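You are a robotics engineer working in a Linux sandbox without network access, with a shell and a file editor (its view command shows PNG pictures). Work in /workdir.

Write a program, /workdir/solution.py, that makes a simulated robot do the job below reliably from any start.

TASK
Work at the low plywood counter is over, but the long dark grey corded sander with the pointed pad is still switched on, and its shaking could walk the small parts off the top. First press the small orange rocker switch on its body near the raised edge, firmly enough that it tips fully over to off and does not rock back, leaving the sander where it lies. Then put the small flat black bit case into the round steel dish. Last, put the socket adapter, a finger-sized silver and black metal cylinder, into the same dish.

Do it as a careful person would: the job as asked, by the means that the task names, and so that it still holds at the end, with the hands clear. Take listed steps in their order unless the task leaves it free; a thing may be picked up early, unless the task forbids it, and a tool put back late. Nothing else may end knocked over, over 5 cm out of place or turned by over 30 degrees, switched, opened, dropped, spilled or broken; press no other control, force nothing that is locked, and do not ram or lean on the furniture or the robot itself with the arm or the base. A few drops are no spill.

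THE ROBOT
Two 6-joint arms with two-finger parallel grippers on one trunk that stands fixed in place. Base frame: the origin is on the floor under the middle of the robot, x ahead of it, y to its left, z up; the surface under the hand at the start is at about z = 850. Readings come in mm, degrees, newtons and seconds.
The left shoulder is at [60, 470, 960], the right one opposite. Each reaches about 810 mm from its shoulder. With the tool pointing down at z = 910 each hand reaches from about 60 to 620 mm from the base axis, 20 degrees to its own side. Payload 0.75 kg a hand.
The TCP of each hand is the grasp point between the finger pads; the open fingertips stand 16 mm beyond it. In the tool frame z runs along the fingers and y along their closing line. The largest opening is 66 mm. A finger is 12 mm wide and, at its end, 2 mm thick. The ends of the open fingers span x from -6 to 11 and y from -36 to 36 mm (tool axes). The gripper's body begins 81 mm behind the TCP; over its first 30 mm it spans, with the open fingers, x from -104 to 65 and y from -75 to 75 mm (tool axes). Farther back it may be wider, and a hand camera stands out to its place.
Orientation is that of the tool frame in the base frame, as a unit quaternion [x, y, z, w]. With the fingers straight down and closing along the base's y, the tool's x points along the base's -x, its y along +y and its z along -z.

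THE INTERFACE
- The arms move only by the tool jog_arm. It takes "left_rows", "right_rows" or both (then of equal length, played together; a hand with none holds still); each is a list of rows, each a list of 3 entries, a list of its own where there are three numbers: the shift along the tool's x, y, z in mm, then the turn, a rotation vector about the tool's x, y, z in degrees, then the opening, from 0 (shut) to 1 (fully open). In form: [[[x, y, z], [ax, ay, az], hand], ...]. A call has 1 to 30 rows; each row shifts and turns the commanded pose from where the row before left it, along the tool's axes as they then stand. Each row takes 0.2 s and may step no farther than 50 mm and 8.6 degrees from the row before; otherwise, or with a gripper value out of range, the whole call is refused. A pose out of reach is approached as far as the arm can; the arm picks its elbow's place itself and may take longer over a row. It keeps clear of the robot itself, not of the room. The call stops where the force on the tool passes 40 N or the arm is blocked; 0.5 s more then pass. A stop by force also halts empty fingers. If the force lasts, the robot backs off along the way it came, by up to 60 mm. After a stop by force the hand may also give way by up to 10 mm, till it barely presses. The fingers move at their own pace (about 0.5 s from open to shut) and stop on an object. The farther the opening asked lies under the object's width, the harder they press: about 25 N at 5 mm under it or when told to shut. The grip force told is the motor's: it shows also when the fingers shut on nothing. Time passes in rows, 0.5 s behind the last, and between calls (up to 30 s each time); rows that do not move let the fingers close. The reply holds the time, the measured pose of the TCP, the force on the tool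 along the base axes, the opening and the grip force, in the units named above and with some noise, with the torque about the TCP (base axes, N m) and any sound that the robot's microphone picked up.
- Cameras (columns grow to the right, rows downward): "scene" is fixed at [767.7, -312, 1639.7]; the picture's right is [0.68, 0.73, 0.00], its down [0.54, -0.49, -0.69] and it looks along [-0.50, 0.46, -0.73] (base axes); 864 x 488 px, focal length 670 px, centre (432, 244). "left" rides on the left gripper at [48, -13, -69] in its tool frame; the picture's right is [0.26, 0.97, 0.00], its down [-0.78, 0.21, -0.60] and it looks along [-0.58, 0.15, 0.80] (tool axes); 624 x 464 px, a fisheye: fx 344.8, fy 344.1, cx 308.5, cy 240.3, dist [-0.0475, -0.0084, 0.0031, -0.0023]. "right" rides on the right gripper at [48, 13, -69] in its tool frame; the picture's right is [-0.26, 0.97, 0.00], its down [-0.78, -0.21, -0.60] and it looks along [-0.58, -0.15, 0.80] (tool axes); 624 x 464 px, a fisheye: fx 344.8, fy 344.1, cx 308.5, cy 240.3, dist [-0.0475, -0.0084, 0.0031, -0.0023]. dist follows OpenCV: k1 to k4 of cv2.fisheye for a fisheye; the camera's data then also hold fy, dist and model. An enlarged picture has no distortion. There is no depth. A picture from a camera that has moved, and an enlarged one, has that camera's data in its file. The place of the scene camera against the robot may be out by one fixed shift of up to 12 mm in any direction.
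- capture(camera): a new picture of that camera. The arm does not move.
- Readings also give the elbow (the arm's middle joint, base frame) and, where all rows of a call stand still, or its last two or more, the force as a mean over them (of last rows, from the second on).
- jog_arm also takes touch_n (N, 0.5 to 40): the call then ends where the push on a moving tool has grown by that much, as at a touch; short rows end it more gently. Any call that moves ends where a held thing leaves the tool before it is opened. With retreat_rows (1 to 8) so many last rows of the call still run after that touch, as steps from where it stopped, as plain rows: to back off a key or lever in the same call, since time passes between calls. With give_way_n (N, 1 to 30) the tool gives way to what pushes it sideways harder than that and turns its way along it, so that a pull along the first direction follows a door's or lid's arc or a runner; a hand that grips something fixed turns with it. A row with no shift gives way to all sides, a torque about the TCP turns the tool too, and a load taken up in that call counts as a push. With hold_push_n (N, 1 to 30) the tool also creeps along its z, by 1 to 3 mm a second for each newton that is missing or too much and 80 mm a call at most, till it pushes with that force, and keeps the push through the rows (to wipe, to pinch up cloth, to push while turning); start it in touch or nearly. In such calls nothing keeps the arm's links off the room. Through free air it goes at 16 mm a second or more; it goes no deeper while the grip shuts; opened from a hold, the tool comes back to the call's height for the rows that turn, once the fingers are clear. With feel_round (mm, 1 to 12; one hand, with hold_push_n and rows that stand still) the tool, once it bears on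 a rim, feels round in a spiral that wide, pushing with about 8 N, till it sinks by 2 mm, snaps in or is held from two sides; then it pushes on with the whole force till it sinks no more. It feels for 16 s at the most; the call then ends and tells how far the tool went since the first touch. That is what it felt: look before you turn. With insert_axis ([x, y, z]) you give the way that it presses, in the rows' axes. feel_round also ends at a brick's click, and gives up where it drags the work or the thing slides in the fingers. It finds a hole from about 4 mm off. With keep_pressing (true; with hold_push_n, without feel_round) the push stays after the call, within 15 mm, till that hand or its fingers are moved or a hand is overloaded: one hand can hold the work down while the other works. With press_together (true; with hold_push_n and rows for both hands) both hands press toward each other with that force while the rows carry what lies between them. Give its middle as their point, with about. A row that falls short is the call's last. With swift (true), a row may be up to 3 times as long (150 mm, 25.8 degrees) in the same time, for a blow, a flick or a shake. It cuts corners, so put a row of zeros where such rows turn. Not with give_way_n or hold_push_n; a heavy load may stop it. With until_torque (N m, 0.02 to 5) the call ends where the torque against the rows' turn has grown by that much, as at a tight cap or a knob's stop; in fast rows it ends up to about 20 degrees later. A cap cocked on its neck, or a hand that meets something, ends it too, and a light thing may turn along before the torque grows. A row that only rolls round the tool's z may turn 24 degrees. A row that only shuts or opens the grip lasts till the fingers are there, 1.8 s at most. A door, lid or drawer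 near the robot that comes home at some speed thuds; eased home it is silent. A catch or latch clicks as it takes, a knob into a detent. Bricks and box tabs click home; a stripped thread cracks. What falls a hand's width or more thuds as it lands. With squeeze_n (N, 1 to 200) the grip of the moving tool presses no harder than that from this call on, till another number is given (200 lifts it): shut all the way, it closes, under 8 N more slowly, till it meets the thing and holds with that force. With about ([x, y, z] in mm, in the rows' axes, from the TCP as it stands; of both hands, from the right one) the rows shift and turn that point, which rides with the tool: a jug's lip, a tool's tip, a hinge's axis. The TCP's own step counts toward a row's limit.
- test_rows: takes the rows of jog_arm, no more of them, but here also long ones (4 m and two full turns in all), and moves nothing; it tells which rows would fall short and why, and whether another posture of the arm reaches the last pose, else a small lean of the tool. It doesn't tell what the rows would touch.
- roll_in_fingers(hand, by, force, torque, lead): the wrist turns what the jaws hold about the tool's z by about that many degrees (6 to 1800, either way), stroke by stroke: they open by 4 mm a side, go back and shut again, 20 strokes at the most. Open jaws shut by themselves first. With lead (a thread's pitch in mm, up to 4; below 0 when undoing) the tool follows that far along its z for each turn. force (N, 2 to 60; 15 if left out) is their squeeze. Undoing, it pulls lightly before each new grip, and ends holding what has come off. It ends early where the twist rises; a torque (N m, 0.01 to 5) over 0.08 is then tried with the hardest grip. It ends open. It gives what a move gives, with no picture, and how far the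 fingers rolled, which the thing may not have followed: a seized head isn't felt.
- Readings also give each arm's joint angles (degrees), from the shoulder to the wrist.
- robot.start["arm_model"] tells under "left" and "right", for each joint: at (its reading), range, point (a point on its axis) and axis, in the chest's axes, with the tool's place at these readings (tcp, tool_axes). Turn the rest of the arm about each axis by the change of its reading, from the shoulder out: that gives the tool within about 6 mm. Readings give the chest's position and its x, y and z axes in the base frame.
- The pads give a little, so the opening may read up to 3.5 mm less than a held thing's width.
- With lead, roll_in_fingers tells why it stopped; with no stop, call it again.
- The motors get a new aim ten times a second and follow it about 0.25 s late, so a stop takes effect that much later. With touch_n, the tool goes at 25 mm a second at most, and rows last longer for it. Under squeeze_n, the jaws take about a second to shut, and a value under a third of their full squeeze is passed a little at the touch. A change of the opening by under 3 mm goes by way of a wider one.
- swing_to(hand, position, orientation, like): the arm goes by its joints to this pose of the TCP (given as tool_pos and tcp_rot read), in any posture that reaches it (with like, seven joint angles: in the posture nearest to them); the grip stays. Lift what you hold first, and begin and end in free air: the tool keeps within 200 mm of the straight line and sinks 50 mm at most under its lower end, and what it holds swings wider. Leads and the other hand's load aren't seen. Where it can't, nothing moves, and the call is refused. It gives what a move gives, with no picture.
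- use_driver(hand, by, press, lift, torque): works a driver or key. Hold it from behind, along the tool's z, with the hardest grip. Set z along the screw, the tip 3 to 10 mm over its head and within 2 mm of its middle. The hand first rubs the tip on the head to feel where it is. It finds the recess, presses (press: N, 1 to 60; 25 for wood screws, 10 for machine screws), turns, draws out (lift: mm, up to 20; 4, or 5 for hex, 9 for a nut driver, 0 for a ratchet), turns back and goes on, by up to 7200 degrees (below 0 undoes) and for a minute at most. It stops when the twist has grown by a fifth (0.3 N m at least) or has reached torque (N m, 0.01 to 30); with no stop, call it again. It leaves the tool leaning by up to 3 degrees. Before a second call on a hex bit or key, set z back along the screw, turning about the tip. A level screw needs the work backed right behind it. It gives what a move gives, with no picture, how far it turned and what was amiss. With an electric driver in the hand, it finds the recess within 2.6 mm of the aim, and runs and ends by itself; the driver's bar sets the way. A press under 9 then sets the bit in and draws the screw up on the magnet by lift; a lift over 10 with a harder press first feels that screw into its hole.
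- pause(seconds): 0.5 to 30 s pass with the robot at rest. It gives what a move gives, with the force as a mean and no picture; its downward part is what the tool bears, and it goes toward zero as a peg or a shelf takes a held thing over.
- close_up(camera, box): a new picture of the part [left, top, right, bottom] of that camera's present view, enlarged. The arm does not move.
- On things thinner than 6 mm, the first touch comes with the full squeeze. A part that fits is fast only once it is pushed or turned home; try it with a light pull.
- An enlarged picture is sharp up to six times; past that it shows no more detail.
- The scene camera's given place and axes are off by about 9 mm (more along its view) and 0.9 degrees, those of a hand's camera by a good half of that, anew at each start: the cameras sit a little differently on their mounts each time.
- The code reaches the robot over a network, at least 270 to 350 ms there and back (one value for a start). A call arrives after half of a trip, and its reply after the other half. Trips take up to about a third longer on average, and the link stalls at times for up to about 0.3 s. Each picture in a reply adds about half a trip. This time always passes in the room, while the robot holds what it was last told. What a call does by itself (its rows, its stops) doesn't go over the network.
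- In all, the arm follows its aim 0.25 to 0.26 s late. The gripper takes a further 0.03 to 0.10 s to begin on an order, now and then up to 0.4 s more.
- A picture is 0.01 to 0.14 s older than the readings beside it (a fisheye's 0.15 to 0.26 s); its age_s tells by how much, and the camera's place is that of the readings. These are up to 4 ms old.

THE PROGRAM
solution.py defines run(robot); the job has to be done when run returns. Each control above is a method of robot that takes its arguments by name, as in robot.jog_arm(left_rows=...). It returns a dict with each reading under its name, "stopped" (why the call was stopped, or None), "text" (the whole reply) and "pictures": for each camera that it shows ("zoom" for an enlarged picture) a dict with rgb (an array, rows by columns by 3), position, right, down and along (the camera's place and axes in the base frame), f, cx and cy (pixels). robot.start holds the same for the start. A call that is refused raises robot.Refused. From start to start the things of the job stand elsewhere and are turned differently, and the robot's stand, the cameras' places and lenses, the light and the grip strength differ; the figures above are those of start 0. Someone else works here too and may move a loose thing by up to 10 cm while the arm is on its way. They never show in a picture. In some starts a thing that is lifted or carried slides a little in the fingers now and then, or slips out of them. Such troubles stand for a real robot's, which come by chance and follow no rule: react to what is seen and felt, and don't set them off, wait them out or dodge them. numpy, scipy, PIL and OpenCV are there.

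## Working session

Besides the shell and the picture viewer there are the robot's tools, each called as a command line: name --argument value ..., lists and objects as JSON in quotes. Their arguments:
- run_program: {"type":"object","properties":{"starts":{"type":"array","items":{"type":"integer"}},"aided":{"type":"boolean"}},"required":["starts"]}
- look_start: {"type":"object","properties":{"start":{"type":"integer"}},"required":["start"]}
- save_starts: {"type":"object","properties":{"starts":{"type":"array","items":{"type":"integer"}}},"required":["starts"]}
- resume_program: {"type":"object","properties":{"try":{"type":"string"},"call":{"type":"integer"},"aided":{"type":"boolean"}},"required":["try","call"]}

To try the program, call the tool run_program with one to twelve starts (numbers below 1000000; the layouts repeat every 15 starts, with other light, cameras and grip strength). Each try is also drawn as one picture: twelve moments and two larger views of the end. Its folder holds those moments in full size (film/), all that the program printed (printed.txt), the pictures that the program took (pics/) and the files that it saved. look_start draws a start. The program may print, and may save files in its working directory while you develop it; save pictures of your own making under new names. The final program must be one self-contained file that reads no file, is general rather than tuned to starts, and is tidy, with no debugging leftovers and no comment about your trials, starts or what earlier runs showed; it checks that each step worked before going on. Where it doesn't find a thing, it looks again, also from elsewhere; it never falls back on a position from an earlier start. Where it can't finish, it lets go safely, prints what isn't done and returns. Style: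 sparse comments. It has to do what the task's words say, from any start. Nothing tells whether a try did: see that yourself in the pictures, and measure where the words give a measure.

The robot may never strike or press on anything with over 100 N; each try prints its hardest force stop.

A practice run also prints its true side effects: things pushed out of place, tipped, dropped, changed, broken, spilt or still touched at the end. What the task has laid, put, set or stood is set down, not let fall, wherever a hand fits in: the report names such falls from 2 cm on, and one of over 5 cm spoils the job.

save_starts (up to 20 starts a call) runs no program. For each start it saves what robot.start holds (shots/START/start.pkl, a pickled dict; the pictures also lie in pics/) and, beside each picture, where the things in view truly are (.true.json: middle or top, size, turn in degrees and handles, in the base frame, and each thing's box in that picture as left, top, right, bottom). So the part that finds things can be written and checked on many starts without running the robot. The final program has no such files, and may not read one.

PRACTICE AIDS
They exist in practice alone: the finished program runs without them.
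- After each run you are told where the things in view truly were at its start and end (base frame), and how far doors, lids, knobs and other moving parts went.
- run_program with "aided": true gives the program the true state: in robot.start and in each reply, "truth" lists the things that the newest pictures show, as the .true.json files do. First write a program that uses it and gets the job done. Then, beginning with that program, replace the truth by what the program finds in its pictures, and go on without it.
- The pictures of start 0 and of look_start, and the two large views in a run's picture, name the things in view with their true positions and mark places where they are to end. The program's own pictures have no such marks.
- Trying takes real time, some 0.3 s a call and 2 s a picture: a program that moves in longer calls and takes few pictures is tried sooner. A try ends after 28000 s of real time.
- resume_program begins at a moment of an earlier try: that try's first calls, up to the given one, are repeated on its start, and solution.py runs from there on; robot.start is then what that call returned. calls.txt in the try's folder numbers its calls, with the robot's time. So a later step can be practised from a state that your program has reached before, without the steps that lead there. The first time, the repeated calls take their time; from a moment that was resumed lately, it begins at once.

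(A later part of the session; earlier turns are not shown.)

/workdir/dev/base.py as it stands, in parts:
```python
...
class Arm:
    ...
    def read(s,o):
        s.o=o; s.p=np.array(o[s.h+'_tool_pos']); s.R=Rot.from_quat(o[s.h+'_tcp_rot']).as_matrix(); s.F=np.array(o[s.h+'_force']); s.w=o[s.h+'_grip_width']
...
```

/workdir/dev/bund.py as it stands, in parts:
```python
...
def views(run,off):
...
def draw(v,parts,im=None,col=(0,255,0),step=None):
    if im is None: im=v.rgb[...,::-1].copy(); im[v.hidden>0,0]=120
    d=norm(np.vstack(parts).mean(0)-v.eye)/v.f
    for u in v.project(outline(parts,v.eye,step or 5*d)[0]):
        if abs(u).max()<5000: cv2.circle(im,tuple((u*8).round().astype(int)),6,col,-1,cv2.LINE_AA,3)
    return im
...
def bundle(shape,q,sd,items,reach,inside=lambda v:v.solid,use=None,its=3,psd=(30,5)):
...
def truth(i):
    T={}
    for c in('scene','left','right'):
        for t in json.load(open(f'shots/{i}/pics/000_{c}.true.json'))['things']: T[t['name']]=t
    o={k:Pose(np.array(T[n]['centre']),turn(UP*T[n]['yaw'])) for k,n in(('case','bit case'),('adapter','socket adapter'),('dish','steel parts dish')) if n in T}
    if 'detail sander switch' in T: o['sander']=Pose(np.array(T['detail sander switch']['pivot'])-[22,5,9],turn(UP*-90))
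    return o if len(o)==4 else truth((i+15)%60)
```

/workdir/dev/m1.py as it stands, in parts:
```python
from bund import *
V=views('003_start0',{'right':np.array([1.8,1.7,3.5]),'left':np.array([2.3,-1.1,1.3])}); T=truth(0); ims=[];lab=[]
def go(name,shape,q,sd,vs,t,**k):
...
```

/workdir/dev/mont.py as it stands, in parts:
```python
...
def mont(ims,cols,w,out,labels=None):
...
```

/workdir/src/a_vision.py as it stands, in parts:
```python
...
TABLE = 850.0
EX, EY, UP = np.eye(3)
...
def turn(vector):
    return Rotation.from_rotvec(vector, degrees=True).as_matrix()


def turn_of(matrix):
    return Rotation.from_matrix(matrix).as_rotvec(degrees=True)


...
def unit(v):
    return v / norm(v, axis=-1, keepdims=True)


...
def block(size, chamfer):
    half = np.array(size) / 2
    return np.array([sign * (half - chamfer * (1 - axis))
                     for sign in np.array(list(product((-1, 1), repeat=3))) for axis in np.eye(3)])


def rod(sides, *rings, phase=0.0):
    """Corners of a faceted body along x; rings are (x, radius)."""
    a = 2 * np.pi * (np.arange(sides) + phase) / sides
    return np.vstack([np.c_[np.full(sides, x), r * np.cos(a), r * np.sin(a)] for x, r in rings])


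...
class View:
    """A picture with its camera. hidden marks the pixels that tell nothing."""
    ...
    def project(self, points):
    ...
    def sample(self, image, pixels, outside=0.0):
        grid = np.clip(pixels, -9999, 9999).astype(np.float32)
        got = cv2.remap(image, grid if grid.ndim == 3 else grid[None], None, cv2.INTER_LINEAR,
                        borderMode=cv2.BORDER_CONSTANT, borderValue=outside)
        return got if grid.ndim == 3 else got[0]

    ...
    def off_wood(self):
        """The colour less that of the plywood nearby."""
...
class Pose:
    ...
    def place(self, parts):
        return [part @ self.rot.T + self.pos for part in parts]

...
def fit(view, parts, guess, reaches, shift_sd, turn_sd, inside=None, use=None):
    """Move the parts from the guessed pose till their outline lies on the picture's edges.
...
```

View /workdir/dev/v.png

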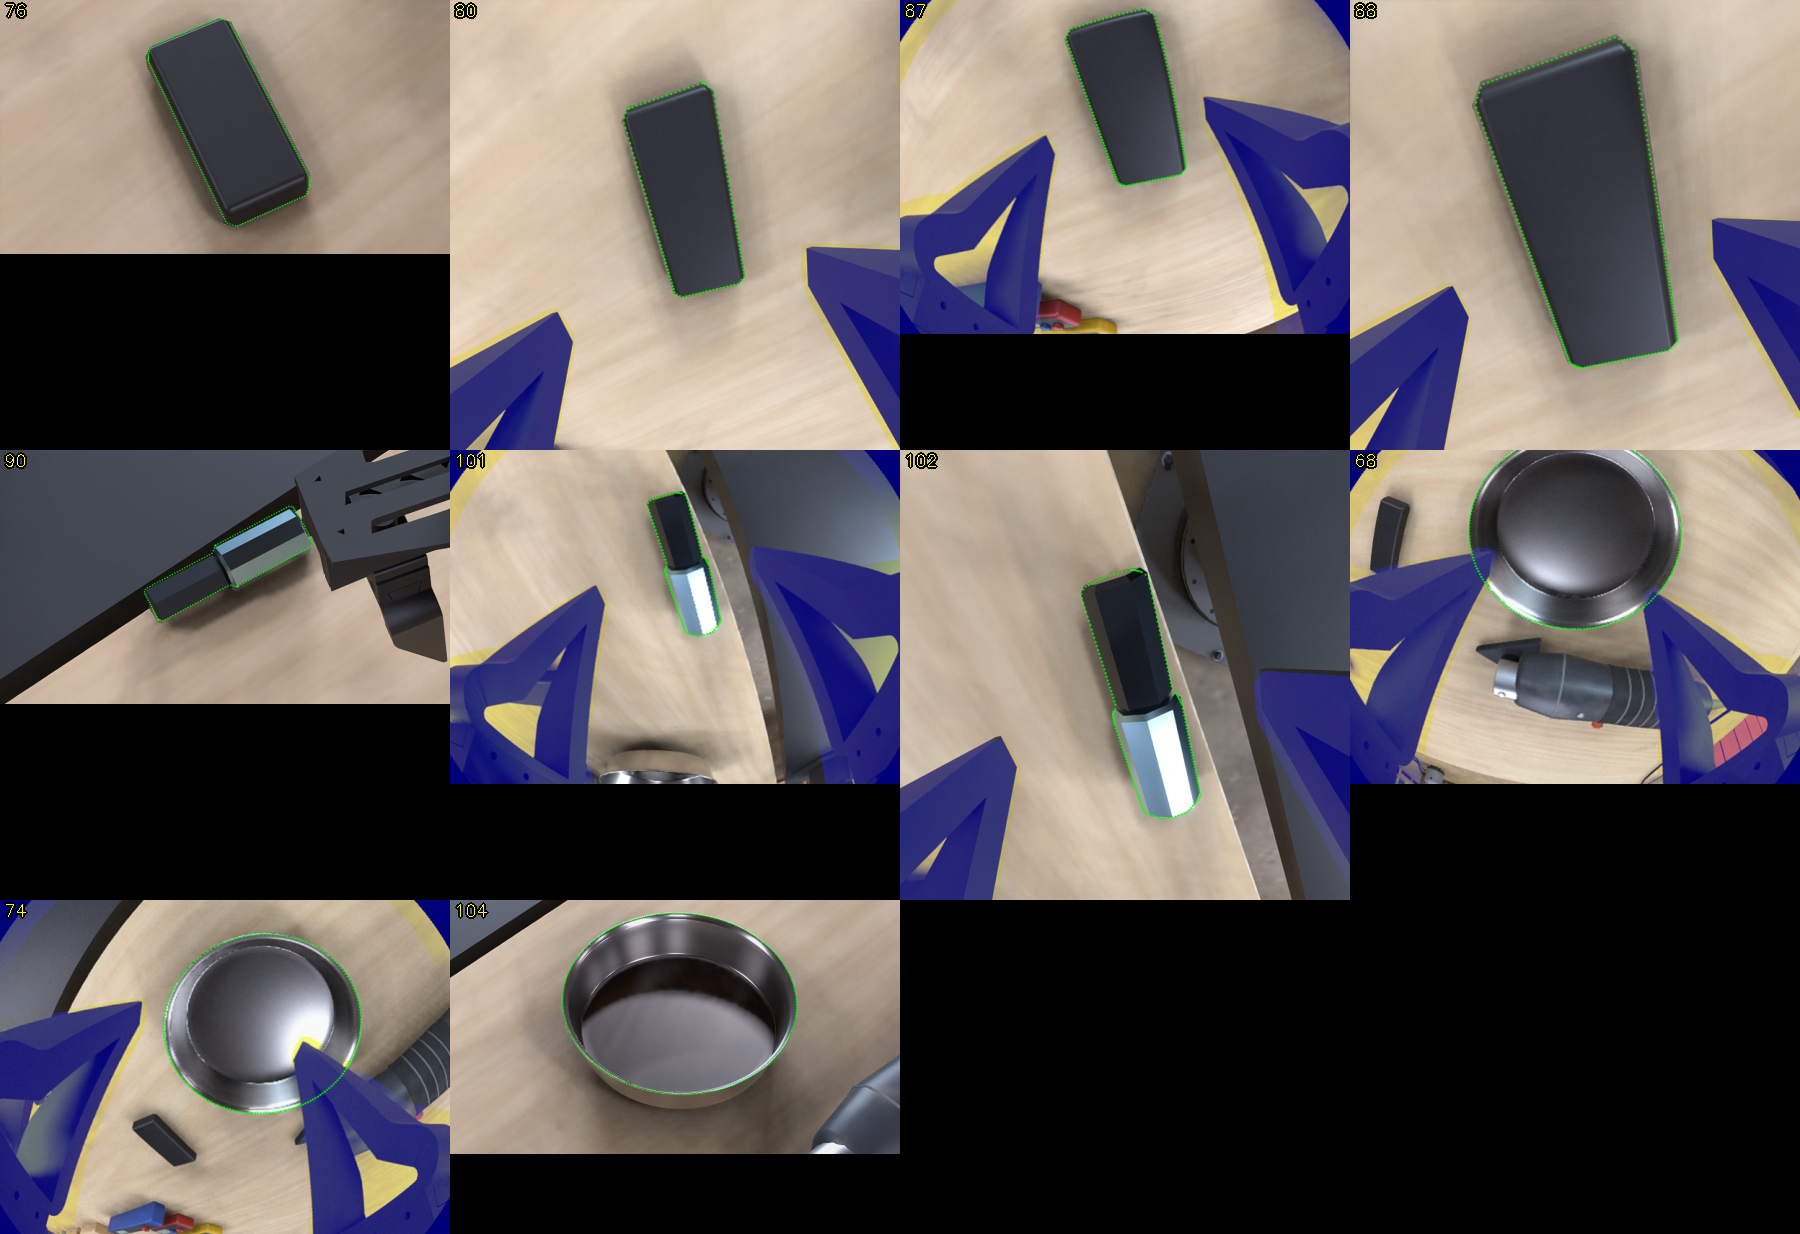

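```bash
cd /workdir; cat > dev/m2.py <<'E'
from bund import *
V={v.i:v for v in views('003_start0',{'right':np.array([1.8,1.7,3.5]),'left':np.array([2.3,-1.1,1.3])})}; T=truth(0); ims=[]
s=T['sander']
for i in (28,56,105):
    v=V[i]; d=v.eye-s.pos; n=unit(np.cross(s.rot[:,0],d))
    g=np.mgrid[-55:55:.25,-190:170:.25]; X=s.pos+[3,1,2]+g[1][...,None]*s.rot[:,0]+g[0][...,None]*n
    im=v.sample(v.rgb[...,::-1].copy(),v.project(X))
    for x in range(-180,170,20): cv2.line(im,((x+190)*4,0),((x+190)*4,440),(0,200,0),1); cv2.putText(im,str(x),((x+190)*4,12),0,.45,(0,0,255))
    for y in range(-50,55,10): cv2.line(im,(0,(y+55)*4),(1440,(y+55)*4),(0,200,0),1); cv2.putText(im,str(y),(0,(y+55)*4),0,.45,(0,0,255))
    ims.append(im)
mont(ims,1,1440,'dev/v.png')
E
python3 dev/m2.py
```

```text
(no output)
```

View /workdir/dev/v.png

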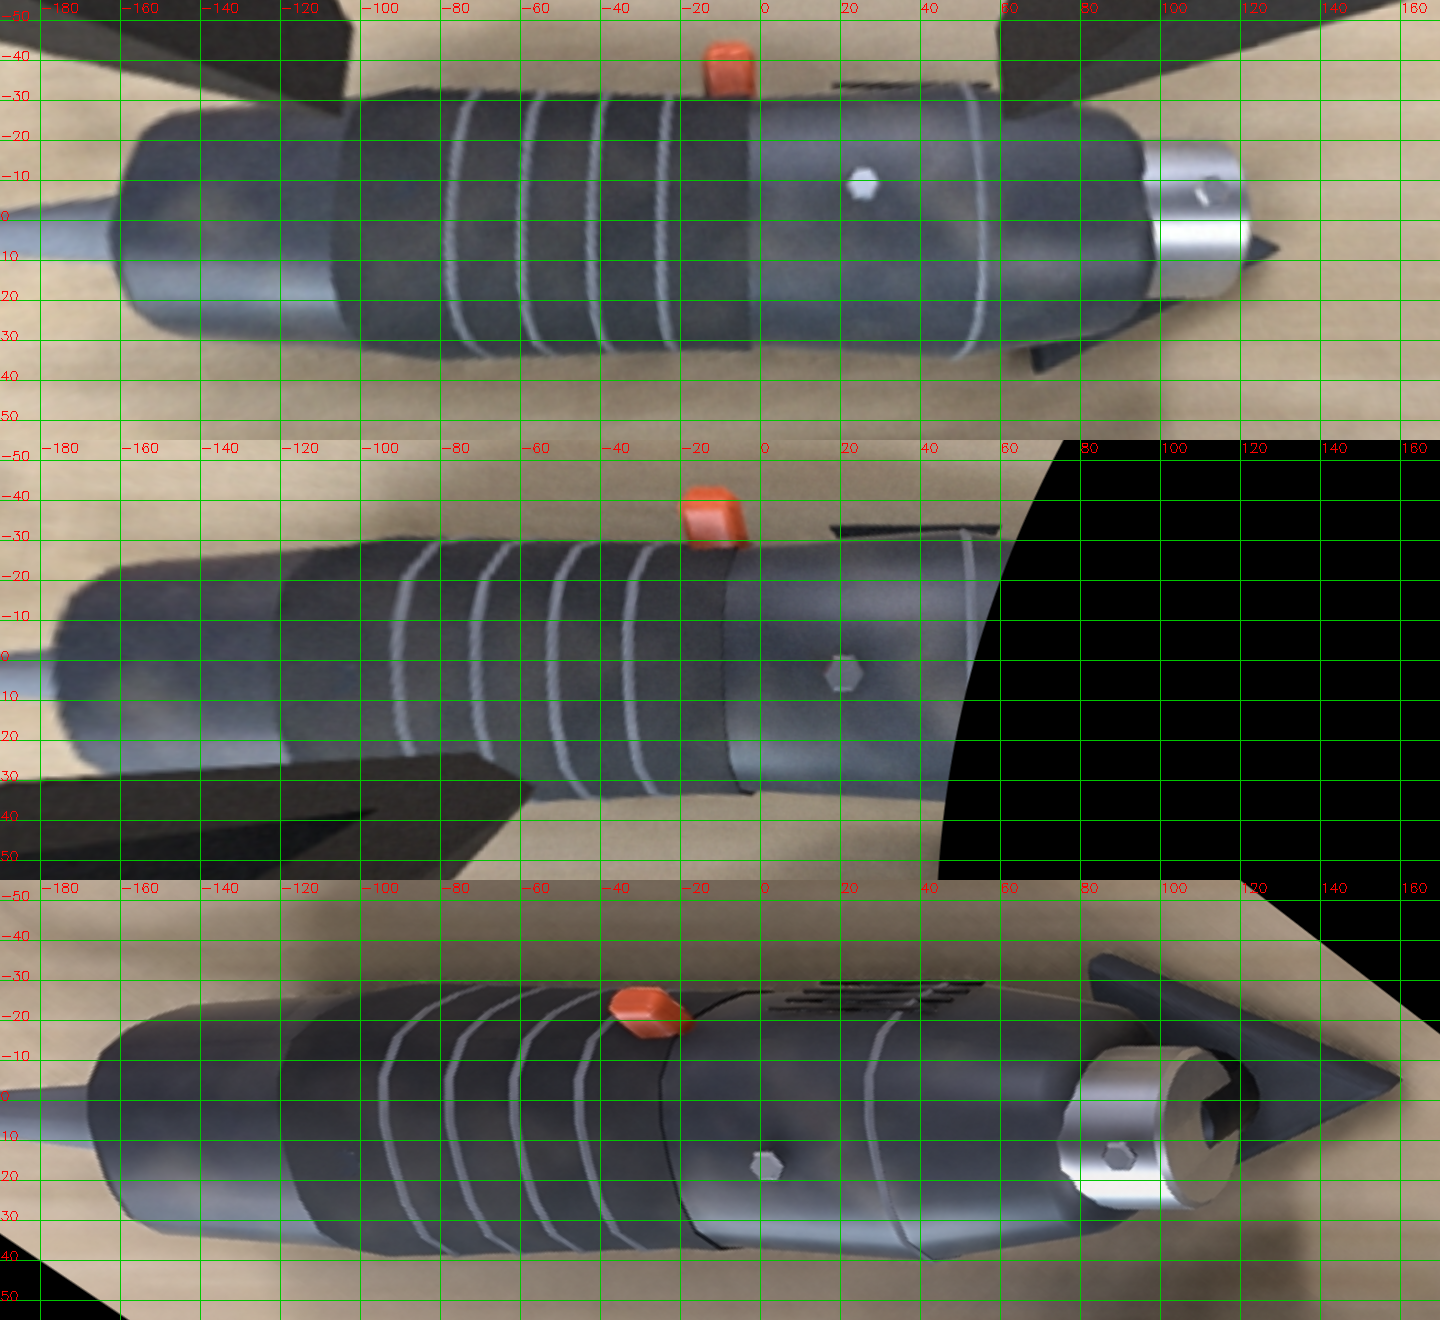

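```bash
cd /workdir; cat > dev/m3.py <<'E'
from bund import *
V={v.i:v for v in views('003_start0',{'right':np.array([1.8,1.7,3.5]),'left':np.array([2.3,-1.1,1.3])})}; T=truth(0); ims=[];lab=[]
t=T['sander']
def shape(q):
    return [rod(16,(-150,q[0]-4),(-145,q[0]),(q[1],q[2]),(0,q[3])),rod(16,(0,q[3]-.5),(q[4],q[5]),(q[6],q[7]),(q[6]+5,q[7]-5)),rod(16,(90,q[8]),(q[9],q[8])),np.array([[x,y,z] for x,y in((150,0),(q[10],35),(q[10],-35)) for z in(q[11],q[11]+7)])]
q=[27,-85,33,31,48,33,87,27,20,112,75,-33]
vs=[V[i] for i in (28,32,36,40,44,48,52,56,60,65,68,105)]
it=[(v,fit(v,shape(q),t,(15,10,6,4,2,2),30,6)) for v in vs]
q,P=bundle(shape,q,np.array([3,5,3,3,5,3,5,3,3,5,5,2]),it,(3,2,2))
for v,p in zip(vs,P):
    p=fit(v,shape(q),p,(2,2),30,6); print(v.i,v.h,p.pos-t.pos,turn_of(p.rot@t.rot.T),round(p.match,2),round(p.shown,2),v.tool.pos if v.h!='scene' else '')
    if v.i in(28,44,60,105): ims.append(draw(v,p.place(shape(q))))
body=shape(q); PP={v.i:p for v,p in zip(vs,P)}
piv=np.array([-5,22,9.])
def sw(q): return [(block((q[0],2*q[1],q[2]),q[3])+[0,0,q[4]])@turn(EX*q[5]).T]
use=lambda x:np.hypot(x[:,1]+22,x[:,2]+9)>33
q=[12,17,8,2,0,30]
vs=[V[i] for i in (29,33,37,41,45,49,53,57,61)]
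it=[]
for v in vs:
    s=PP[v.i-1]; g=Pose(s.pos+s.rot@piv,s.rot)
    p=fit(v,sw(q),g,(6,4,2,1,1),10,1,inside=v.orange,use=use); it.append((v,p))
q,P=bundle(sw,q,np.array([.01,3,3,2,.01,3]),it,(1.5,1,.6,.6),inside=lambda v:v.orange,use=use,its=4,psd=(30,1))
for v,p in zip(vs,P):
    s=PP[v.i-1]; g=Pose(s.pos+s.rot@piv,s.rot)
    print(v.i,p.pos-[522,220,892],(p.pos-g.pos)@s.rot,turn_of(p.rot@t.rot.T),'depth ratio',norm(p.pos-v.eye)/norm(g.pos-v.eye))
    if v.i!=33: ims.append(draw(v,p.place(sw(q))))
mont(ims,4,420,'dev/v.png')
E
time python3 dev/m3.py
```

```text
[ 28.53 -78.58  34.07  31.49  48.11  35.43  88.65  27.61  21.2  114.15  77.56 -31.33] 0.253
[ 28.56 -78.12  34.1   31.51  47.92  35.48  89.    27.53  21.15 114.16  77.5  -31.34] 0.26
[ 28.59 -78.12  34.1   31.5   47.86  35.49  88.99  27.5   21.13 114.13  77.46 -31.35] 0.267
28 left [ 4.03  0.11 -3.55] [ 0.63 -1.63  0.48] 0.83 0.87 [ 480.1  220.4 1039. ]
32 left [ 1.13 -0.08 -1.58] [-0.45 -3.    0.44] 0.82 0.74 [541.3 220.1 989.9]
36 left [0.8  0.33 0.05] [-0.61 -1.57  0.24] 0.88 0.71 [538.3 221.2 945.9]
40 left [ 1.39 -3.06 -0.91] [ 0.51 -2.13  0.96] 0.9 0.47 [538.9 220.5 959.2]
44 left [-1.21 -5.21 -2.51] [-0.14 -2.36  0.77] 0.81 0.51 [538.5 220.9 952.8]
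48 left [-2.36 -6.34 -2.39] [0.36 7.6  0.32] 0.93 0.43 [542.2 219.4 966.1]
52 left [-1.16  0.31 -2.38] [-1.19 -3.65  0.02] 0.89 0.56 [543.3 220.  962.4]
56 left [ 0.69  0.9  -3.11] [0.98 2.59 0.58] 0.76 0.53 [519.3 219.7 969.8]
60 left [-0.71  0.42 -0.43] [-0.69 10.78  1.22] 0.86 0.84 [519.8 220.  969.8]
65 left [-2.72  4.3   9.83] [3.08 1.97 2.9 ] 0.94 0.67 [ 343.6  141.9 1039.7]
68 left [-4.26  3.09  9.33] [1.89 1.95 1.82] 0.84 0.64 [343.7 141.8 980.1]
105 scene [-0.81  1.23  5.72] [-1.72  0.36  0.67] 0.86 1.0 
[12.   17.31  8.25  2.84  0.   42.44] 0.023
[12.   17.04  8.26  2.84 -0.   42.5 ] 0.019
[12.   17.02  8.25  2.84 -0.   42.27] 0.017
[12.   17.01  8.25  2.84  0.   42.12] 0.016
29 [ 0.03  2.7  14.96] [-2.2  -3.44 18.1 ] [ 0.71 -1.3   0.38] depth ratio 0.9248529110593746
33 [ 3.13  0.85 11.87] [-0.59  3.19 12.16] [ 0.1  -2.89  0.21] depth ratio 0.9322824585109749
37 [ 2.42 -0.08  9.71] [0.97 1.86 9.27] [ 0.07 -0.79 -0.19] depth ratio 0.9327608869292093
41 [ 2.63  2.11 10.92] [-4.93  2.03 10.81] [ 0.8  -1.3   0.48] depth ratio 0.9223575228678348
45 [ 3.67  3.08 10.26] [-7.46  5.95 11.56] [0.   0.65 0.39] depth ratio 0.9032770375345466
49 [2.52 5.85 8.58] [-11.31   2.29  14.06] [ 0.76  2.59 -0.19] depth ratio 0.8751318477108808
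53 [1.22 2.66 9.01] [-0.11  3.61  9.21] [-0.94 -3.   -0.51] depth ratio 0.9388520787885417
57 [ 2.31 -1.38 12.49] [ 2.57  0.31 15.36] [0.53 2.44 0.42] depth ratio 0.9045522584457655
61 [ 4.96 -0.87 13.21] [ 2.07  0.98 18.53] [-0.47  3.85  0.94] depth ratio 0.8839996347487474
real	0m14.852s
user	0m14.758s
sys	0m0.304s
```

View /workdir/dev/v.png

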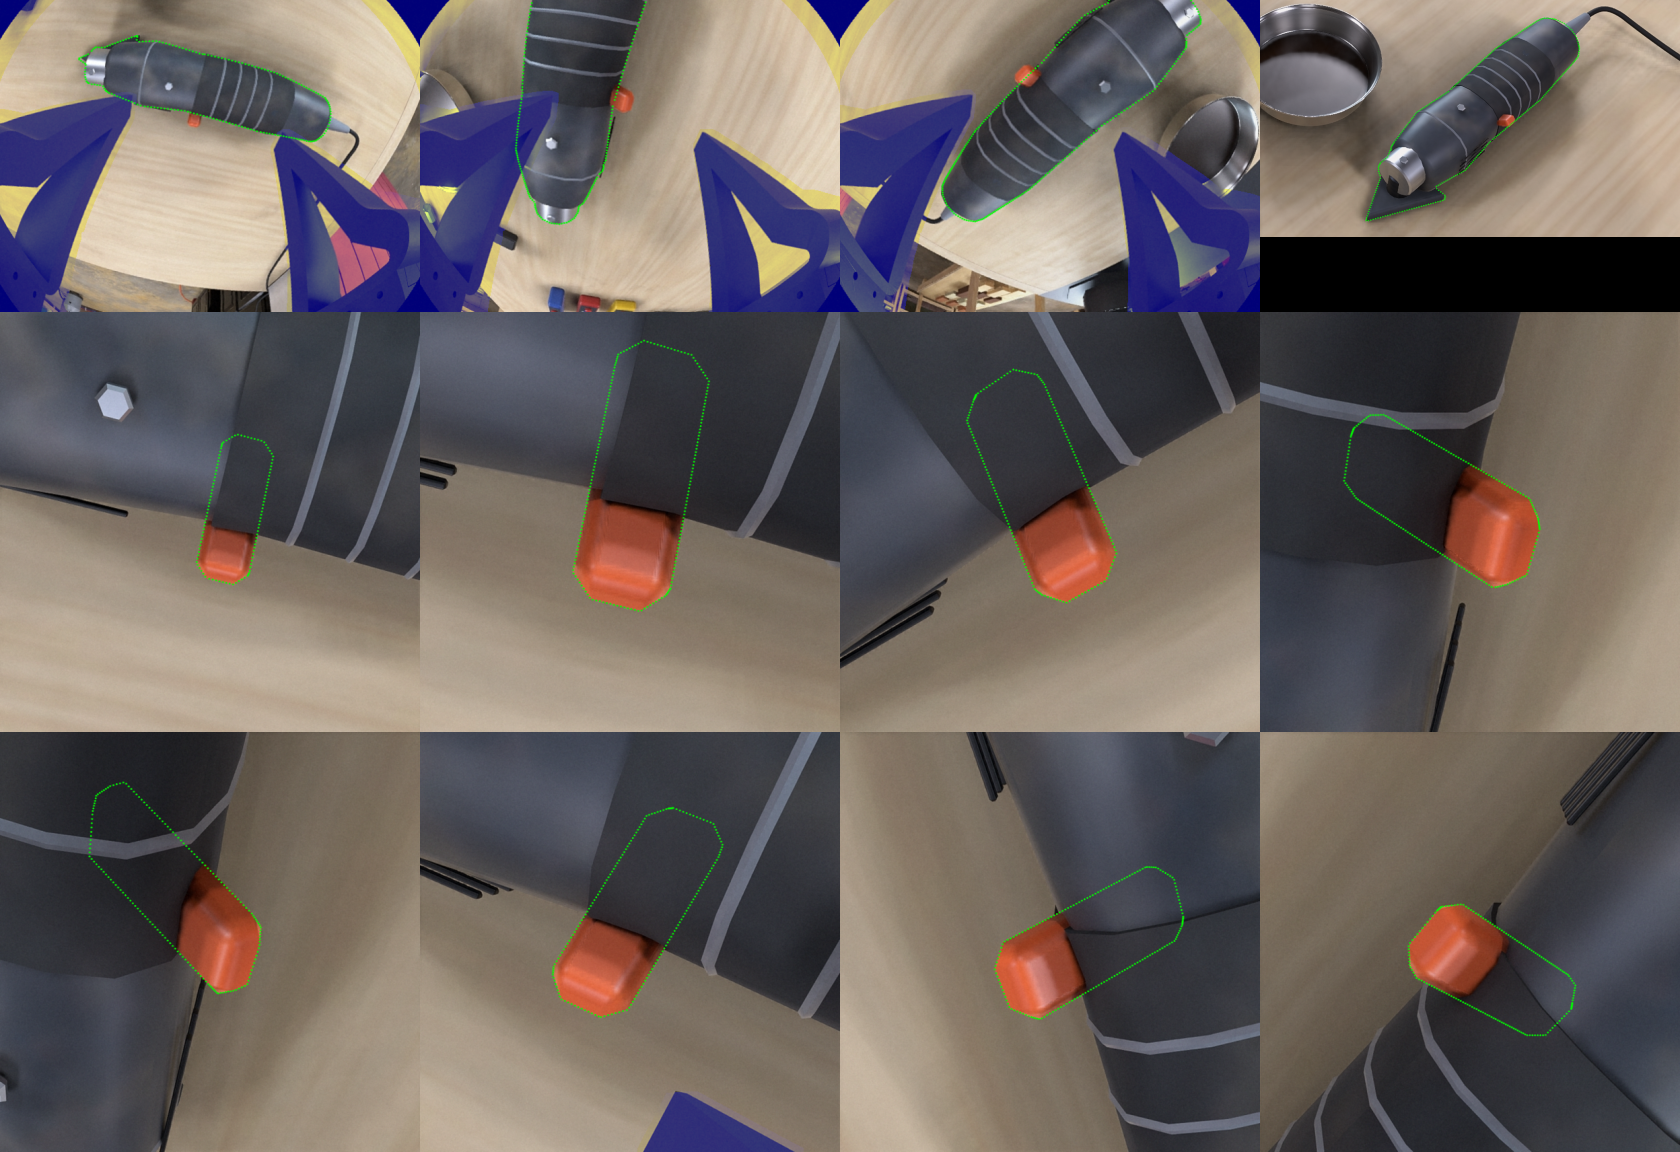

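```bash
cd /workdir; cat > src/b_things.py <<'E'


# ---------------------------------------------------------------- the things

@dataclass(eq=False)
class Thing:
    name: str
    parts: list             # convex shapes about its middle, x along its length
    length: float
    width: float
    height: float
    alike: int = 360        # it looks the same after this turn
    dark: tuple = ()        # the stretch of its length that is black or dark grey

    def lying(self, xy, yaw=0.0):
        return Pose(np.array([xy[0], xy[1], TABLE + self.height / 2]), turn(UP * yaw))


CASE = Thing("bit case", [block((89.8, 39.3, 15), 3.2)], 90, 40, 16, 180, (-36, 36))
ADAPTER = Thing("socket adapter",
                [rod(16, (-37.5, 10), (-36, 11), (0.5, 11), (2.5, 9)),
                 rod(16, (2.5, 8.6), (36, 8.6), (37.5, 7.2))], 75, 22, 22, 360, (9, 32))
DISH = Thing("dish", [rod(48, (21, 75))[:, ::-1]], 150, 150, 42, 1)
SANDER = Thing("sander",
               [rod(16, (-150, 24.5), (-145, 28.5), (-78, 34), (0, 31.5)),
                rod(16, (0, 31), (48, 35), (89, 27.5), (94, 22.5)),
                rod(16, (90, 21), (114, 21)),
                np.array([[x, y, z] for x, y in ((150, 0), (77, 35), (77, -35))
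                          for z in (-32.0, -25.0)])], 300, 70, 67, 360, (-130, 80))
DISH_FLOOR = 3.0

ROCKER_PIVOT = np.array([-5.0, 22.0, 8.5])
ROCKER_ON, ROCKER_OFF = 41.0, 11.0
ROCKER_EDGE = np.array([0.0, 19.5, 4.4])


def rocker(angle):
    return [(block((12.8, 30, 8.8), 3.0) + 7 * EY) @ turn(EX * angle).T]


def slab(*levels):
    return np.array([[x, y, z] for z, xs, ys in levels for x in xs for y in ys], float)


FINGER = slab((16, (8.6, -1.3), (-0.1, 1.6)), (-34, (18.7, -19), (4.7, 23.1)))
KNUCKLE = slab((-34, (18.7, -19), (4.7, 23.1)), (-42, (27, -22), (5, 29)),
               (-62, (27, -30), (6, 31)), (-80, (20, -30), (4, 31)))
TIP = np.array([3.65, 0.0, 16.0])


def fingers(opening, pieces=(FINGER,)):
    return [(piece + EY * opening / 2) * [1, side, 1] for side in (1, -1) for piece in pieces]


def likeness(view, thing, pose):
    """0 to 1: how well the picture bears out the thing at this pose."""
    if thing.dark:
        x = np.linspace(*thing.dark, 15)
        spots = np.vstack([np.c_[x, np.full(15, y * thing.width), np.zeros(15)]
                           for y in (-0.15, 0, 0.15)])
        shade = (view.off_wood[..., 0] < -0.4) & (view.off_wood[..., 1] > -0.75)
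        fill = view.solid * shade
    else:
        spots, fill = thing.parts[0] * [0.85, 0.85, 1], view.solid
    pixels = view.project(pose.place([spots])[0])
    visible = view.sample(view.hidden, pixels, 1.0) == 0
    filled = (view.sample(fill, pixels) > 0.4)[visible].sum() / max(visible.sum(), 8)
    return pose.match * min(1.0, filled + 0.15) * min(1.0, pose.shown / 0.55)


def candidates(view, thing, low, high, count):
    """The likeliest poses on the counter between two corners, by matching the silhouette."""
    cell = max(2.5, thing.length / 50)
    middle = (np.array(low) + high) / 2
    level = np.vstack(thing.lying(middle).place(thing.parts))[:, 2].mean()
    grid = np.moveaxis(np.mgrid[low[0]:high[0]:cell, low[1]:high[1]:cell], 0, 2)
    pixels = view.project(np.dstack([grid, np.full(grid.shape[:2], level)]))
    plan = view.sample((2 * view.solid - 1) * (1 - view.hidden), pixels)
    half = int((thing.length / 2 + 45) / cell)
    yaws = np.arange(0, thing.alike, 6 if thing.length > 200 else 12)
    scores = []
    for yaw in yaws:
        shape = np.zeros((2 * half + 1,) * 2, np.uint8)
        for part in thing.lying(middle, yaw).place(thing.parts):
            ray = part - view.eye
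            flat = (view.eye + ray * (level - view.eye[2]) / ray[:, 2:])[:, :2] - middle
            corners = np.clip(flat[:, ::-1] / cell + half, -999, 999).round().astype(np.int32)
            cv2.fillConvexPoly(shape, cv2.convexHull(corners), 1)
        gap = cv2.distanceTransform(1 - shape, cv2.DIST_L2, 3)
        core, ring = cv2.erode(shape, np.ones((3, 3), np.uint8)), (gap > 1) & (gap < 5)
        kernel = (core / max(core.sum(), 1) - ring / max(ring.sum(), 1)).astype(np.float32)
        scores.append(cv2.filter2D(plan, -1, kernel, borderType=cv2.BORDER_CONSTANT))
    best, which = np.max(scores, 0), np.argmax(scores, 0)
    found = []
    while len(found) < count and best.max() > 0.6:
        at = np.unravel_index(best.argmax(), best.shape)
        found.append(thing.lying(grid[at], yaws[which[at]]))
        best[norm(grid - grid[at], axis=2) < thing.length / 2] = 0
    return found


def refine(view, thing, guess, either_end=False):
    """Fit the thing from a rough pose; the result's match is its likeness."""
    fine = max(1.5, 2 * norm(guess.pos - view.eye) / view.f, thing.length / 100)
    reaches = np.geomspace(max(0.3 * min(thing.width, 60), 8), fine, 7)
    shift_sd, turn_sd = ((20, 20, 12), (4, 4, 20)) if view.fisheye else ((20, 20, 2), (1, 1, 20))
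    poses = []
    for flip in (0, 180) if either_end and thing.alike == 360 else (0,):
        start = Pose(guess.pos, guess.rot @ turn(UP * flip))
        pose = fit(view, thing.parts, start, [*reaches, fine], shift_sd, turn_sd)
        pose.match = likeness(view, thing, pose) * (abs(pose.pos[2] - guess.pos[2]) < 35)
        poses.append(pose)
    return max(poses, key=lambda p: p.match)


def search(view, thing, near=None, radius=130):
    """Fitted poses of the thing in this picture, the best first."""
    if near is None:
        low, high = (120, -480), (720, 560)
    else:
        low, high = (near[:2] + sign * (radius + thing.length / 2) for sign in (-1, 1))
    poses = [refine(view, thing, guess, True) for guess in candidates(view, thing, low, high, 4)]
    return sorted(poses, key=lambda p: -p.match)
E
cat > dev/t1.py <<'E'
from bund import *
exec(open('src/a_vision.py').read()+open('src/b_things.py').read())
import time
TH=dict(case=CASE,adapter=ADAPTER,dish=DISH,sander=SANDER); S={k:[] for k in TH}; ims=[];lab=[]
for i in range(60):
    d=pickle.load(open(f'shots/{i}/start.pkl','rb')); T=truth(i); v=View(d['pictures']['scene'])
    for k,t in TH.items():
        t0=time.time(); c=search(v,t); good=[p for p in c if norm(p.pos-T[k].pos)<50]; bad=[p for p in c if norm(p.pos-T[k].pos)>=50]
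        g=good[0] if good else Pose(T[k].pos,T[k].rot); b=bad[0].match if bad else 0
        dy=(g.yaw-T[k].yaw+t.alike/2)%t.alike-t.alike/2
        S[k].append([g.match,b,norm(g.pos-T[k].pos),abs(dy),time.time()-t0])
        if g.match<.7 or b>.5 or abs(dy)>10:
            print(i,k,round(g.match,2),g.pos-T[k].pos,round(dy),'bad',round(b,2),bad[0].pos if bad else '')
for k in S: print(k,np.percentile(S[k],[0,50,100],axis=0).T.round(2).tolist())
E
time python3 dev/t1.py
```

```text
0 adapter 0.0 [0. 0. 0.] 0 bad 0.49 [509.07 108.55 861.01]
1 adapter 0.89 [-4.84  8.98 -0.07] 0 bad 0.55 [511.66 117.6  860.99]
1 dish 0.51 [-6.93 14.11  0.07] 0 bad 0.08 [496.36 200.19 871.04]
1 sander 0.65 [-3.28 14.09  0.57] 1 bad 0.29 [176.6  436.1  883.44]
2 adapter 0.79 [ 0.58 -8.68 -0.07] -1 bad 0.52 [515.31 142.84 860.99]
3 case 1.0 [-11.8  -21.57   0.03] 0 bad 0.56 [ 649.69 -403.99  857.99]
3 adapter 0.83 [-13.17 -19.54  -0.07] -3 bad 0.68 [ 330.43 -371.65  861.02]
4 case 1.0 [-18.73  -7.03  -0.26] 0 bad 0.76 [ 498.77 -425.35  857.86]
4 dish 0.52 [-12.08  -5.14  -0.14] 0 bad 0.22 [ 557.57 -323.82  870.95]
4 sander 0.57 [-9.59 -8.87  0.42] -2 bad 0.32 [ 160.82 -361.58  883.52]
5 adapter 0.55 [-14.09  13.67   0.02] 179 bad 0.56 [ 598.45 -432.52  860.97]
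5 dish 0.49 [-11.91  15.86   0.08] 0 bad 0.29 [ 541.66 -434.55  871.03]
6 adapter 0.69 [-3.6   4.7  -0.07] -1 bad 0.52 [504.73 158.85 861.  ]
6 dish 0.49 [-8.41  1.12 -0.01] 0 bad 0.11 [531.62 222.5  870.82]
7 adapter 0.43 [-17.93   1.36  -0.01] 2 bad 0.53 [ 510.43 -127.63  861.05]
7 dish 0.63 [-11.31   3.04   0.39] 0 bad 0.29 [ 629.93 -321.05  871.  ]
7 sander 0.59 [-9.65 -4.35  0.68] -1 bad 0.28 [ 211.75 -340.94  883.77]
8 sander 0.55 [ 12.95 -13.49   0.38] 0 bad 0.43 [516.62 298.88 883.49]
9 adapter 0.63 [15.19 -8.25 -0.12] 0 bad 0.51 [ 507.48 -126.96  861.03]
10 adapter 0.6 [-1.97  2.3  -0.02] -175 bad 0.48 [509.61 151.33 861.  ]
10 dish 0.52 [-0.06 -1.3  -0.01] 0 bad 0.13 [ 538.71 -225.65  870.98]
11 sander 0.67 [-4.58 -2.52  0.51] 0 bad 0.28 [186.17 369.85 883.41]
12 adapter 0.64 [-16.53  -8.17  -0.05] 0 bad 0.52 [497.18  89.34 861.01]
12 dish 0.68 [-11.84 -13.49  -0.31] 0 bad 0.2 [166.94 441.19 871.01]
12 sander 0.66 [-14.11 -14.85   0.58] -1 bad 0.26 [ 169.52 -314.76  883.47]
13 adapter 0.62 [15.97  0.71 -0.05] 0 bad 0.53 [517.59 154.75 861.05]
13 dish 0.56 [ 7.3  -2.86 -0.08] 0 bad 0.18 [180.48 478.03 870.96]
14 adapter 0.85 [17.26 16.25 -0.15] -2 bad 0.53 [582.18  69.22 861.03]
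14 dish 0.63 [21.03 17.53 -0.09] 0 bad 0.16 [600.65 138.85 870.9 ]
14 sander 0.62 [19.31 14.38  0.56] -1 bad 0.26 [ 260.19 -306.81  883.49]
15 adapter 0.55 [-16.34  -5.29   0.01] 1 bad 0.48 [381.13 -44.37 861.01]
16 adapter 0.61 [ 26.31 -20.64  -0.01] 6 bad 0.55 [530.53  78.81 860.99]
16 dish 0.44 [ 25.43 -33.44  -0.03] 0 bad 0.12 [495.02 260.04 871.19]
16 sander 0.67 [ 17.48 -25.54   0.53] 0 bad 0.27 [513.44 320.27 883.41]
17 adapter 0.76 [ 2.48 -3.39  0.03] 1 bad 0.5 [517.08 153.85 861.  ]
18 case 1.0 [-18.98  17.49  -0.21] -1 bad 0.51 [ 473.18 -313.6   857.99]
18 adapter 0.75 [-20.58  20.12  -0.12] -1 bad 0.51 [ 425.84 -169.46  860.99]
19 case 1.0 [ 0.62 16.59 -0.23] 1 bad 0.75 [ 528.16 -434.6   858.07]
19 adapter 0.7 [ 0.61 11.6  -0.18] -1 bad 0.35 [ 682.27 -357.14  860.93]
20 adapter 0.98 [ 11.27 -10.28  -0.07] 0 bad 0.61 [ 454.34 -282.19  861.04]
21 adapter 0.91 [-7.19  9.75 -0.  ] 0 bad 0.51 [ 652.08 -240.48  860.93]
21 dish 0.55 [-6.01 13.93  0.09] 0 bad 0.23 [ 546.41 -183.48  870.89]
21 sander 0.62 [-2.89  6.69  0.57] 0 bad 0.28 [ 178.79 -362.46  883.39]
22 case 0.2 [ 14.81 -22.8    0.17] 2 bad 0.24 [320.35  93.37 858.13]
22 adapter 0.6 [ -1.54 -32.05   0.08] 2 bad 0.52 [ 537.84 -144.28  861.09]
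22 dish 0.6 [ -3.22 -22.06  -0.07] 0 bad 0.13 [540.17 146.44 871.11]
22 sander 0.55 [  0.55 -19.74   0.66] 2 bad 0.34 [219.51 441.81 883.51]
23 adapter 0.8 [ 1.91  8.8  -0.06] 2 bad 0.52 [520.76 -44.84 861.03]
23 dish 0.64 [ 2.79  7.71 -0.26] 0 bad 0.14 [ 174.58 -416.25  871.09]
23 sander 0.69 [2.35 6.57 0.57] 0 bad 0.3 [ 190.15 -367.5   883.58]
24 adapter 0.8 [ 4.72 13.74 -0.14] -3 bad 0.52 [518.19 111.96 861.02]
24 dish 0.53 [ 8.69  8.78 -0.55] 0 bad 0.13 [ 529.1  -404.66  871.06]
25 adapter 0.69 [10.63 25.85 -0.03] 3 bad 0.49 [ 574.68 -237.38  860.88]
25 dish 0.62 [ 9.67 21.54 -0.24] 0 bad 0.29 [ 561.2  -175.35  870.98]
26 case 0.99 [13.46 17.52 -0.24] 0 bad 0.52 [ 528.29 -405.77  858.  ]
26 adapter 0.73 [15.08 19.57 -0.07] -1 bad 0.52 [525.07  70.77 861.01]
27 dish 0.62 [15.19 19.11 -0.65] 0 bad 0.27 [ 566.73 -330.24  871.05]
28 adapter 0.84 [-13.71  -5.74  -0.08] 0 bad 0.53 [500.89 156.22 861.02]
28 dish 0.56 [-18.8    1.58  -0.06] 0 bad 0.23 [470.14 349.2  871.14]
28 sander 0.69 [-16.15   0.54   0.53] 1 bad 0.3 [169.   439.51 883.64]
29 adapter 0.67 [ 2.54 10.17 -0.07] 1 bad 0.5 [ 413.38 -195.4   860.99]
29 sander 0.65 [ 5.08 12.54  0.49] -1 bad 0.32 [436.99 548.63 883.66]
30 adapter 0.0 [0. 0. 0.] 0 bad 0.52 [ 648.6  -333.88  860.91]
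30 dish 0.55 [ -1.75 -19.14  -0.51] 0 bad 0.34 [ 549.68 -274.5   870.92]
31 adapter 0.82 [-24.37   7.16  -0.13] -1 bad 0.58 [494.52 110.67 861.  ]
31 dish 0.54 [-23.39   9.87  -0.01] 0 bad 0.2 [151.33 481.64 871.21]
32 adapter 0.9 [-15.85  -0.13  -0.17] -1 bad 0.53 [497.   150.6  860.98]
33 adapter 0.77 [-27.42 -13.87  -0.04] 1 bad 0.54 [483.25 147.88 861.03]
34 case 0.82 [-17.43  43.06  -0.12] 2 bad 0.63 [ 508.45 -438.6   858.18]
34 adapter 0.69 [-11.18  42.11  -0.02] 176 bad 0.42 [459.85 101.64 861.  ]
34 dish 0.66 [-14.46  29.03  -0.3 ] 0 bad 0.35 [ 573.6  -227.56  871.17]
34 sander 0.57 [-16.81  23.49   0.29] -1 bad 0.26 [168.58 402.39 883.49]
35 adapter 0.56 [0.15 1.61 0.05] -1 bad 0.47 [509.29  57.7  861.  ]
35 dish 0.55 [-3.19  0.21 -0.03] 0 bad 0.12 [535.5  115.   870.82]
35 sander 0.7 [-4.17 -0.1   0.58] 0 bad 0.26 [180.29 410.16 883.49]
36 adapter 0.89 [-0.72 -5.68 -0.13] -1 bad 0.6 [ 468.85 -226.45  860.99]
36 dish 0.59 [-3.34 -4.77  0.04] 0 bad 0.25 [167.61 443.67 871.09]
37 adapter 0.35 [ 6.39 36.71 -0.01] 178 bad 0.51 [523.75 -86.91 861.01]
37 dish 0.46 [-1.72 22.63  0.02] 0 bad 0.21 [ 637.7  -273.61  870.88]
37 sander 0.65 [-4.83 24.89  0.37] -1 bad 0.34 [ 237.3  -304.54  883.44]
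38 dish 0.65 [-11.96   9.38   0.18] 0 bad 0.12 [527.83 122.44 870.84]
38 sander 0.57 [-11.45   7.23   0.62] 1 bad 0.31 [ 178.84 -371.36  883.52]
39 adapter 0.75 [ 1.99  0.69 -0.13] -1 bad 0.52 [517.59 106.89 861.  ]
39 sander 0.65 [3.85 2.2  0.61] 0 bad 0.28 [196.96 413.91 883.44]
40 adapter 0.63 [ -3.52 -15.6   -0.02] 0 bad 0.5 [532.13  21.3  860.97]
40 sander 0.65 [ -9.35 -12.04   0.53] 0 bad 0.33 [166.42 361.74 883.34]
41 adapter 0.61 [ 9.86 10.44  0.02] 177 bad 0.45 [ 429.7  -171.5   861.05]
41 dish 0.63 [14.42  5.51 -0.44] 0 bad 0.2 [ 585.99 -361.74  870.97]
43 adapter 0.99 [-5.39  9.69 -0.17] 0 bad 0.51 [ 384.44 -150.71  860.98]
43 dish 0.56 [ 3.46 12.89 -0.02] 0 bad 0.11 [ 157.13 -387.93  871.1 ]
43 sander 0.69 [9.23 5.62 0.56] -2 bad 0.29 [ 175.32 -341.28  883.47]
45 adapter 0.56 [  0.1  -16.17  -0.02] 1 bad 0.46 [507.12  88.66 861.01]
45 sander 0.62 [ -2.93 -13.37   0.45] 0 bad 0.27 [178.1  408.57 883.42]
46 dish 0.49 [ -1.33 -19.15  -0.09] 0 bad 0.13 [ 155.23 -373.42  871.06]
46 sander 0.62 [ -3.56 -14.13   0.42] 0 bad 0.29 [180.52 394.84 883.49]
47 adapter 0.83 [-7.37 15.44 -0.17] -1 bad 0.52 [507.26 169.31 861.02]
47 sander 0.67 [-3.39 15.32  0.59] -1 bad 0.28 [ 172.37 -212.19  883.47]
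48 adapter 0.72 [ 16.04 -14.75   0.05] -175 bad 0.58 [ 592.32 -316.08  861.  ]
48 sander 0.7 [  8.92 -16.8    0.53] 0 bad 0.36 [195.36 431.41 883.46]
50 adapter 0.28 [18.56  2.17  0.03] 0 bad 0.5 [466.75 -70.49 860.96]
50 dish 0.48 [13.41  4.61  0.04] 0 bad 0.13 [ 188.18 -426.9   871.07]
50 sander 0.34 [10.46 39.26  0.47] -176 bad 0.25 [194.37 413.97 883.48]
51 case 1.0 [-0.45 18.41  0.23] 0 bad 0.55 [ 480.3  -155.2   857.98]
51 adapter 0.89 [-3.52 22.69 -0.09] -2 bad 0.53 [513.54 172.77 860.97]
51 dish 0.66 [-0.99 25.31  0.08] 0 bad 0.24 [162.64 464.24 871.04]
52 adapter 0.61 [ -6.45 -17.03   0.01] -1 bad 0.51 [ 518.49 -139.76  861.02]
53 adapter 0.78 [-0.39  0.96 -0.07] -2 bad 0.7 [ 366.93 -345.08  861.04]
54 sander 0.65 [ -6.83 -10.39   0.52] 0 bad 0.3 [ 173.57 -367.84  883.73]
55 adapter 0.67 [-12.56 -12.22  -0.08] -3 bad 0.57 [ 397.18 -267.14  860.98]
55 dish 0.6 [ -9.61 -13.82  -0.27] 0 bad 0.13 [636.11 384.28 870.94]
56 adapter 0.66 [-11.67   3.37  -0.  ] 176 bad 0.5 [ 426.43 -191.39  860.99]
56 dish 0.56 [-8.48  4.62 -0.12] 0 bad 0.2 [ 567.34 -363.74  870.95]
57 adapter 0.6 [-16.09   4.61  -0.  ] -1 bad 0.56 [504.22  96.09 861.  ]
57 dish 0.42 [-5.45 -7.99 -0.05] 0 bad 0.15 [ 503.76 -407.78  870.99]
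57 sander 0.7 [-4.97 -6.87  0.61] -2 bad 0.29 [536.48 554.19 883.71]
58 case 0.66 [18.85 -8.66 -0.11] -1 bad 0.27 [463.38 208.46 858.04]
58 adapter 0.64 [24.53 -7.12 -0.09] 0 bad 0.53 [523.58 143.91 861.02]
58 dish 0.42 [ 13.66 -15.97  -0.06] 0 bad 0.19 [197.88 445.62 870.82]
59 adapter 0.24 [-4.04 15.29 -0.02] -175 bad 0.77 [ 673.87 -413.63  860.98]
59 dish 0.63 [ 0.39 12.66 -0.25] 0 bad 0.33 [ 554.57 -335.89  871.02]
case [[0.2, 1.0, 1.0], [0.15, 0.33, 0.76], [1.11, 15.0, 46.46], [0.03, 0.52, 2.24], [0.14, 0.15, 0.19]]
adapter [[0.0, 0.72, 0.99], [0.35, 0.52, 0.77], [0.0, 15.99, 43.57], [0.0, 1.06, 179.0], [0.24, 0.25, 0.29]]
dish [[0.42, 0.65, 0.93], [0.08, 0.19, 0.35], [0.58, 15.12, 42.01], [0.02, 0.24, 0.5], [0.05, 0.06, 0.07]]
sander [[0.34, 0.71, 0.88], [0.18, 0.29, 0.43], [2.59, 13.58, 40.64], [0.01, 0.42, 176.05], [0.19, 0.2, 0.22]]
real	0m40.736s
user	0m40.382s
sys	0m0.367s
```

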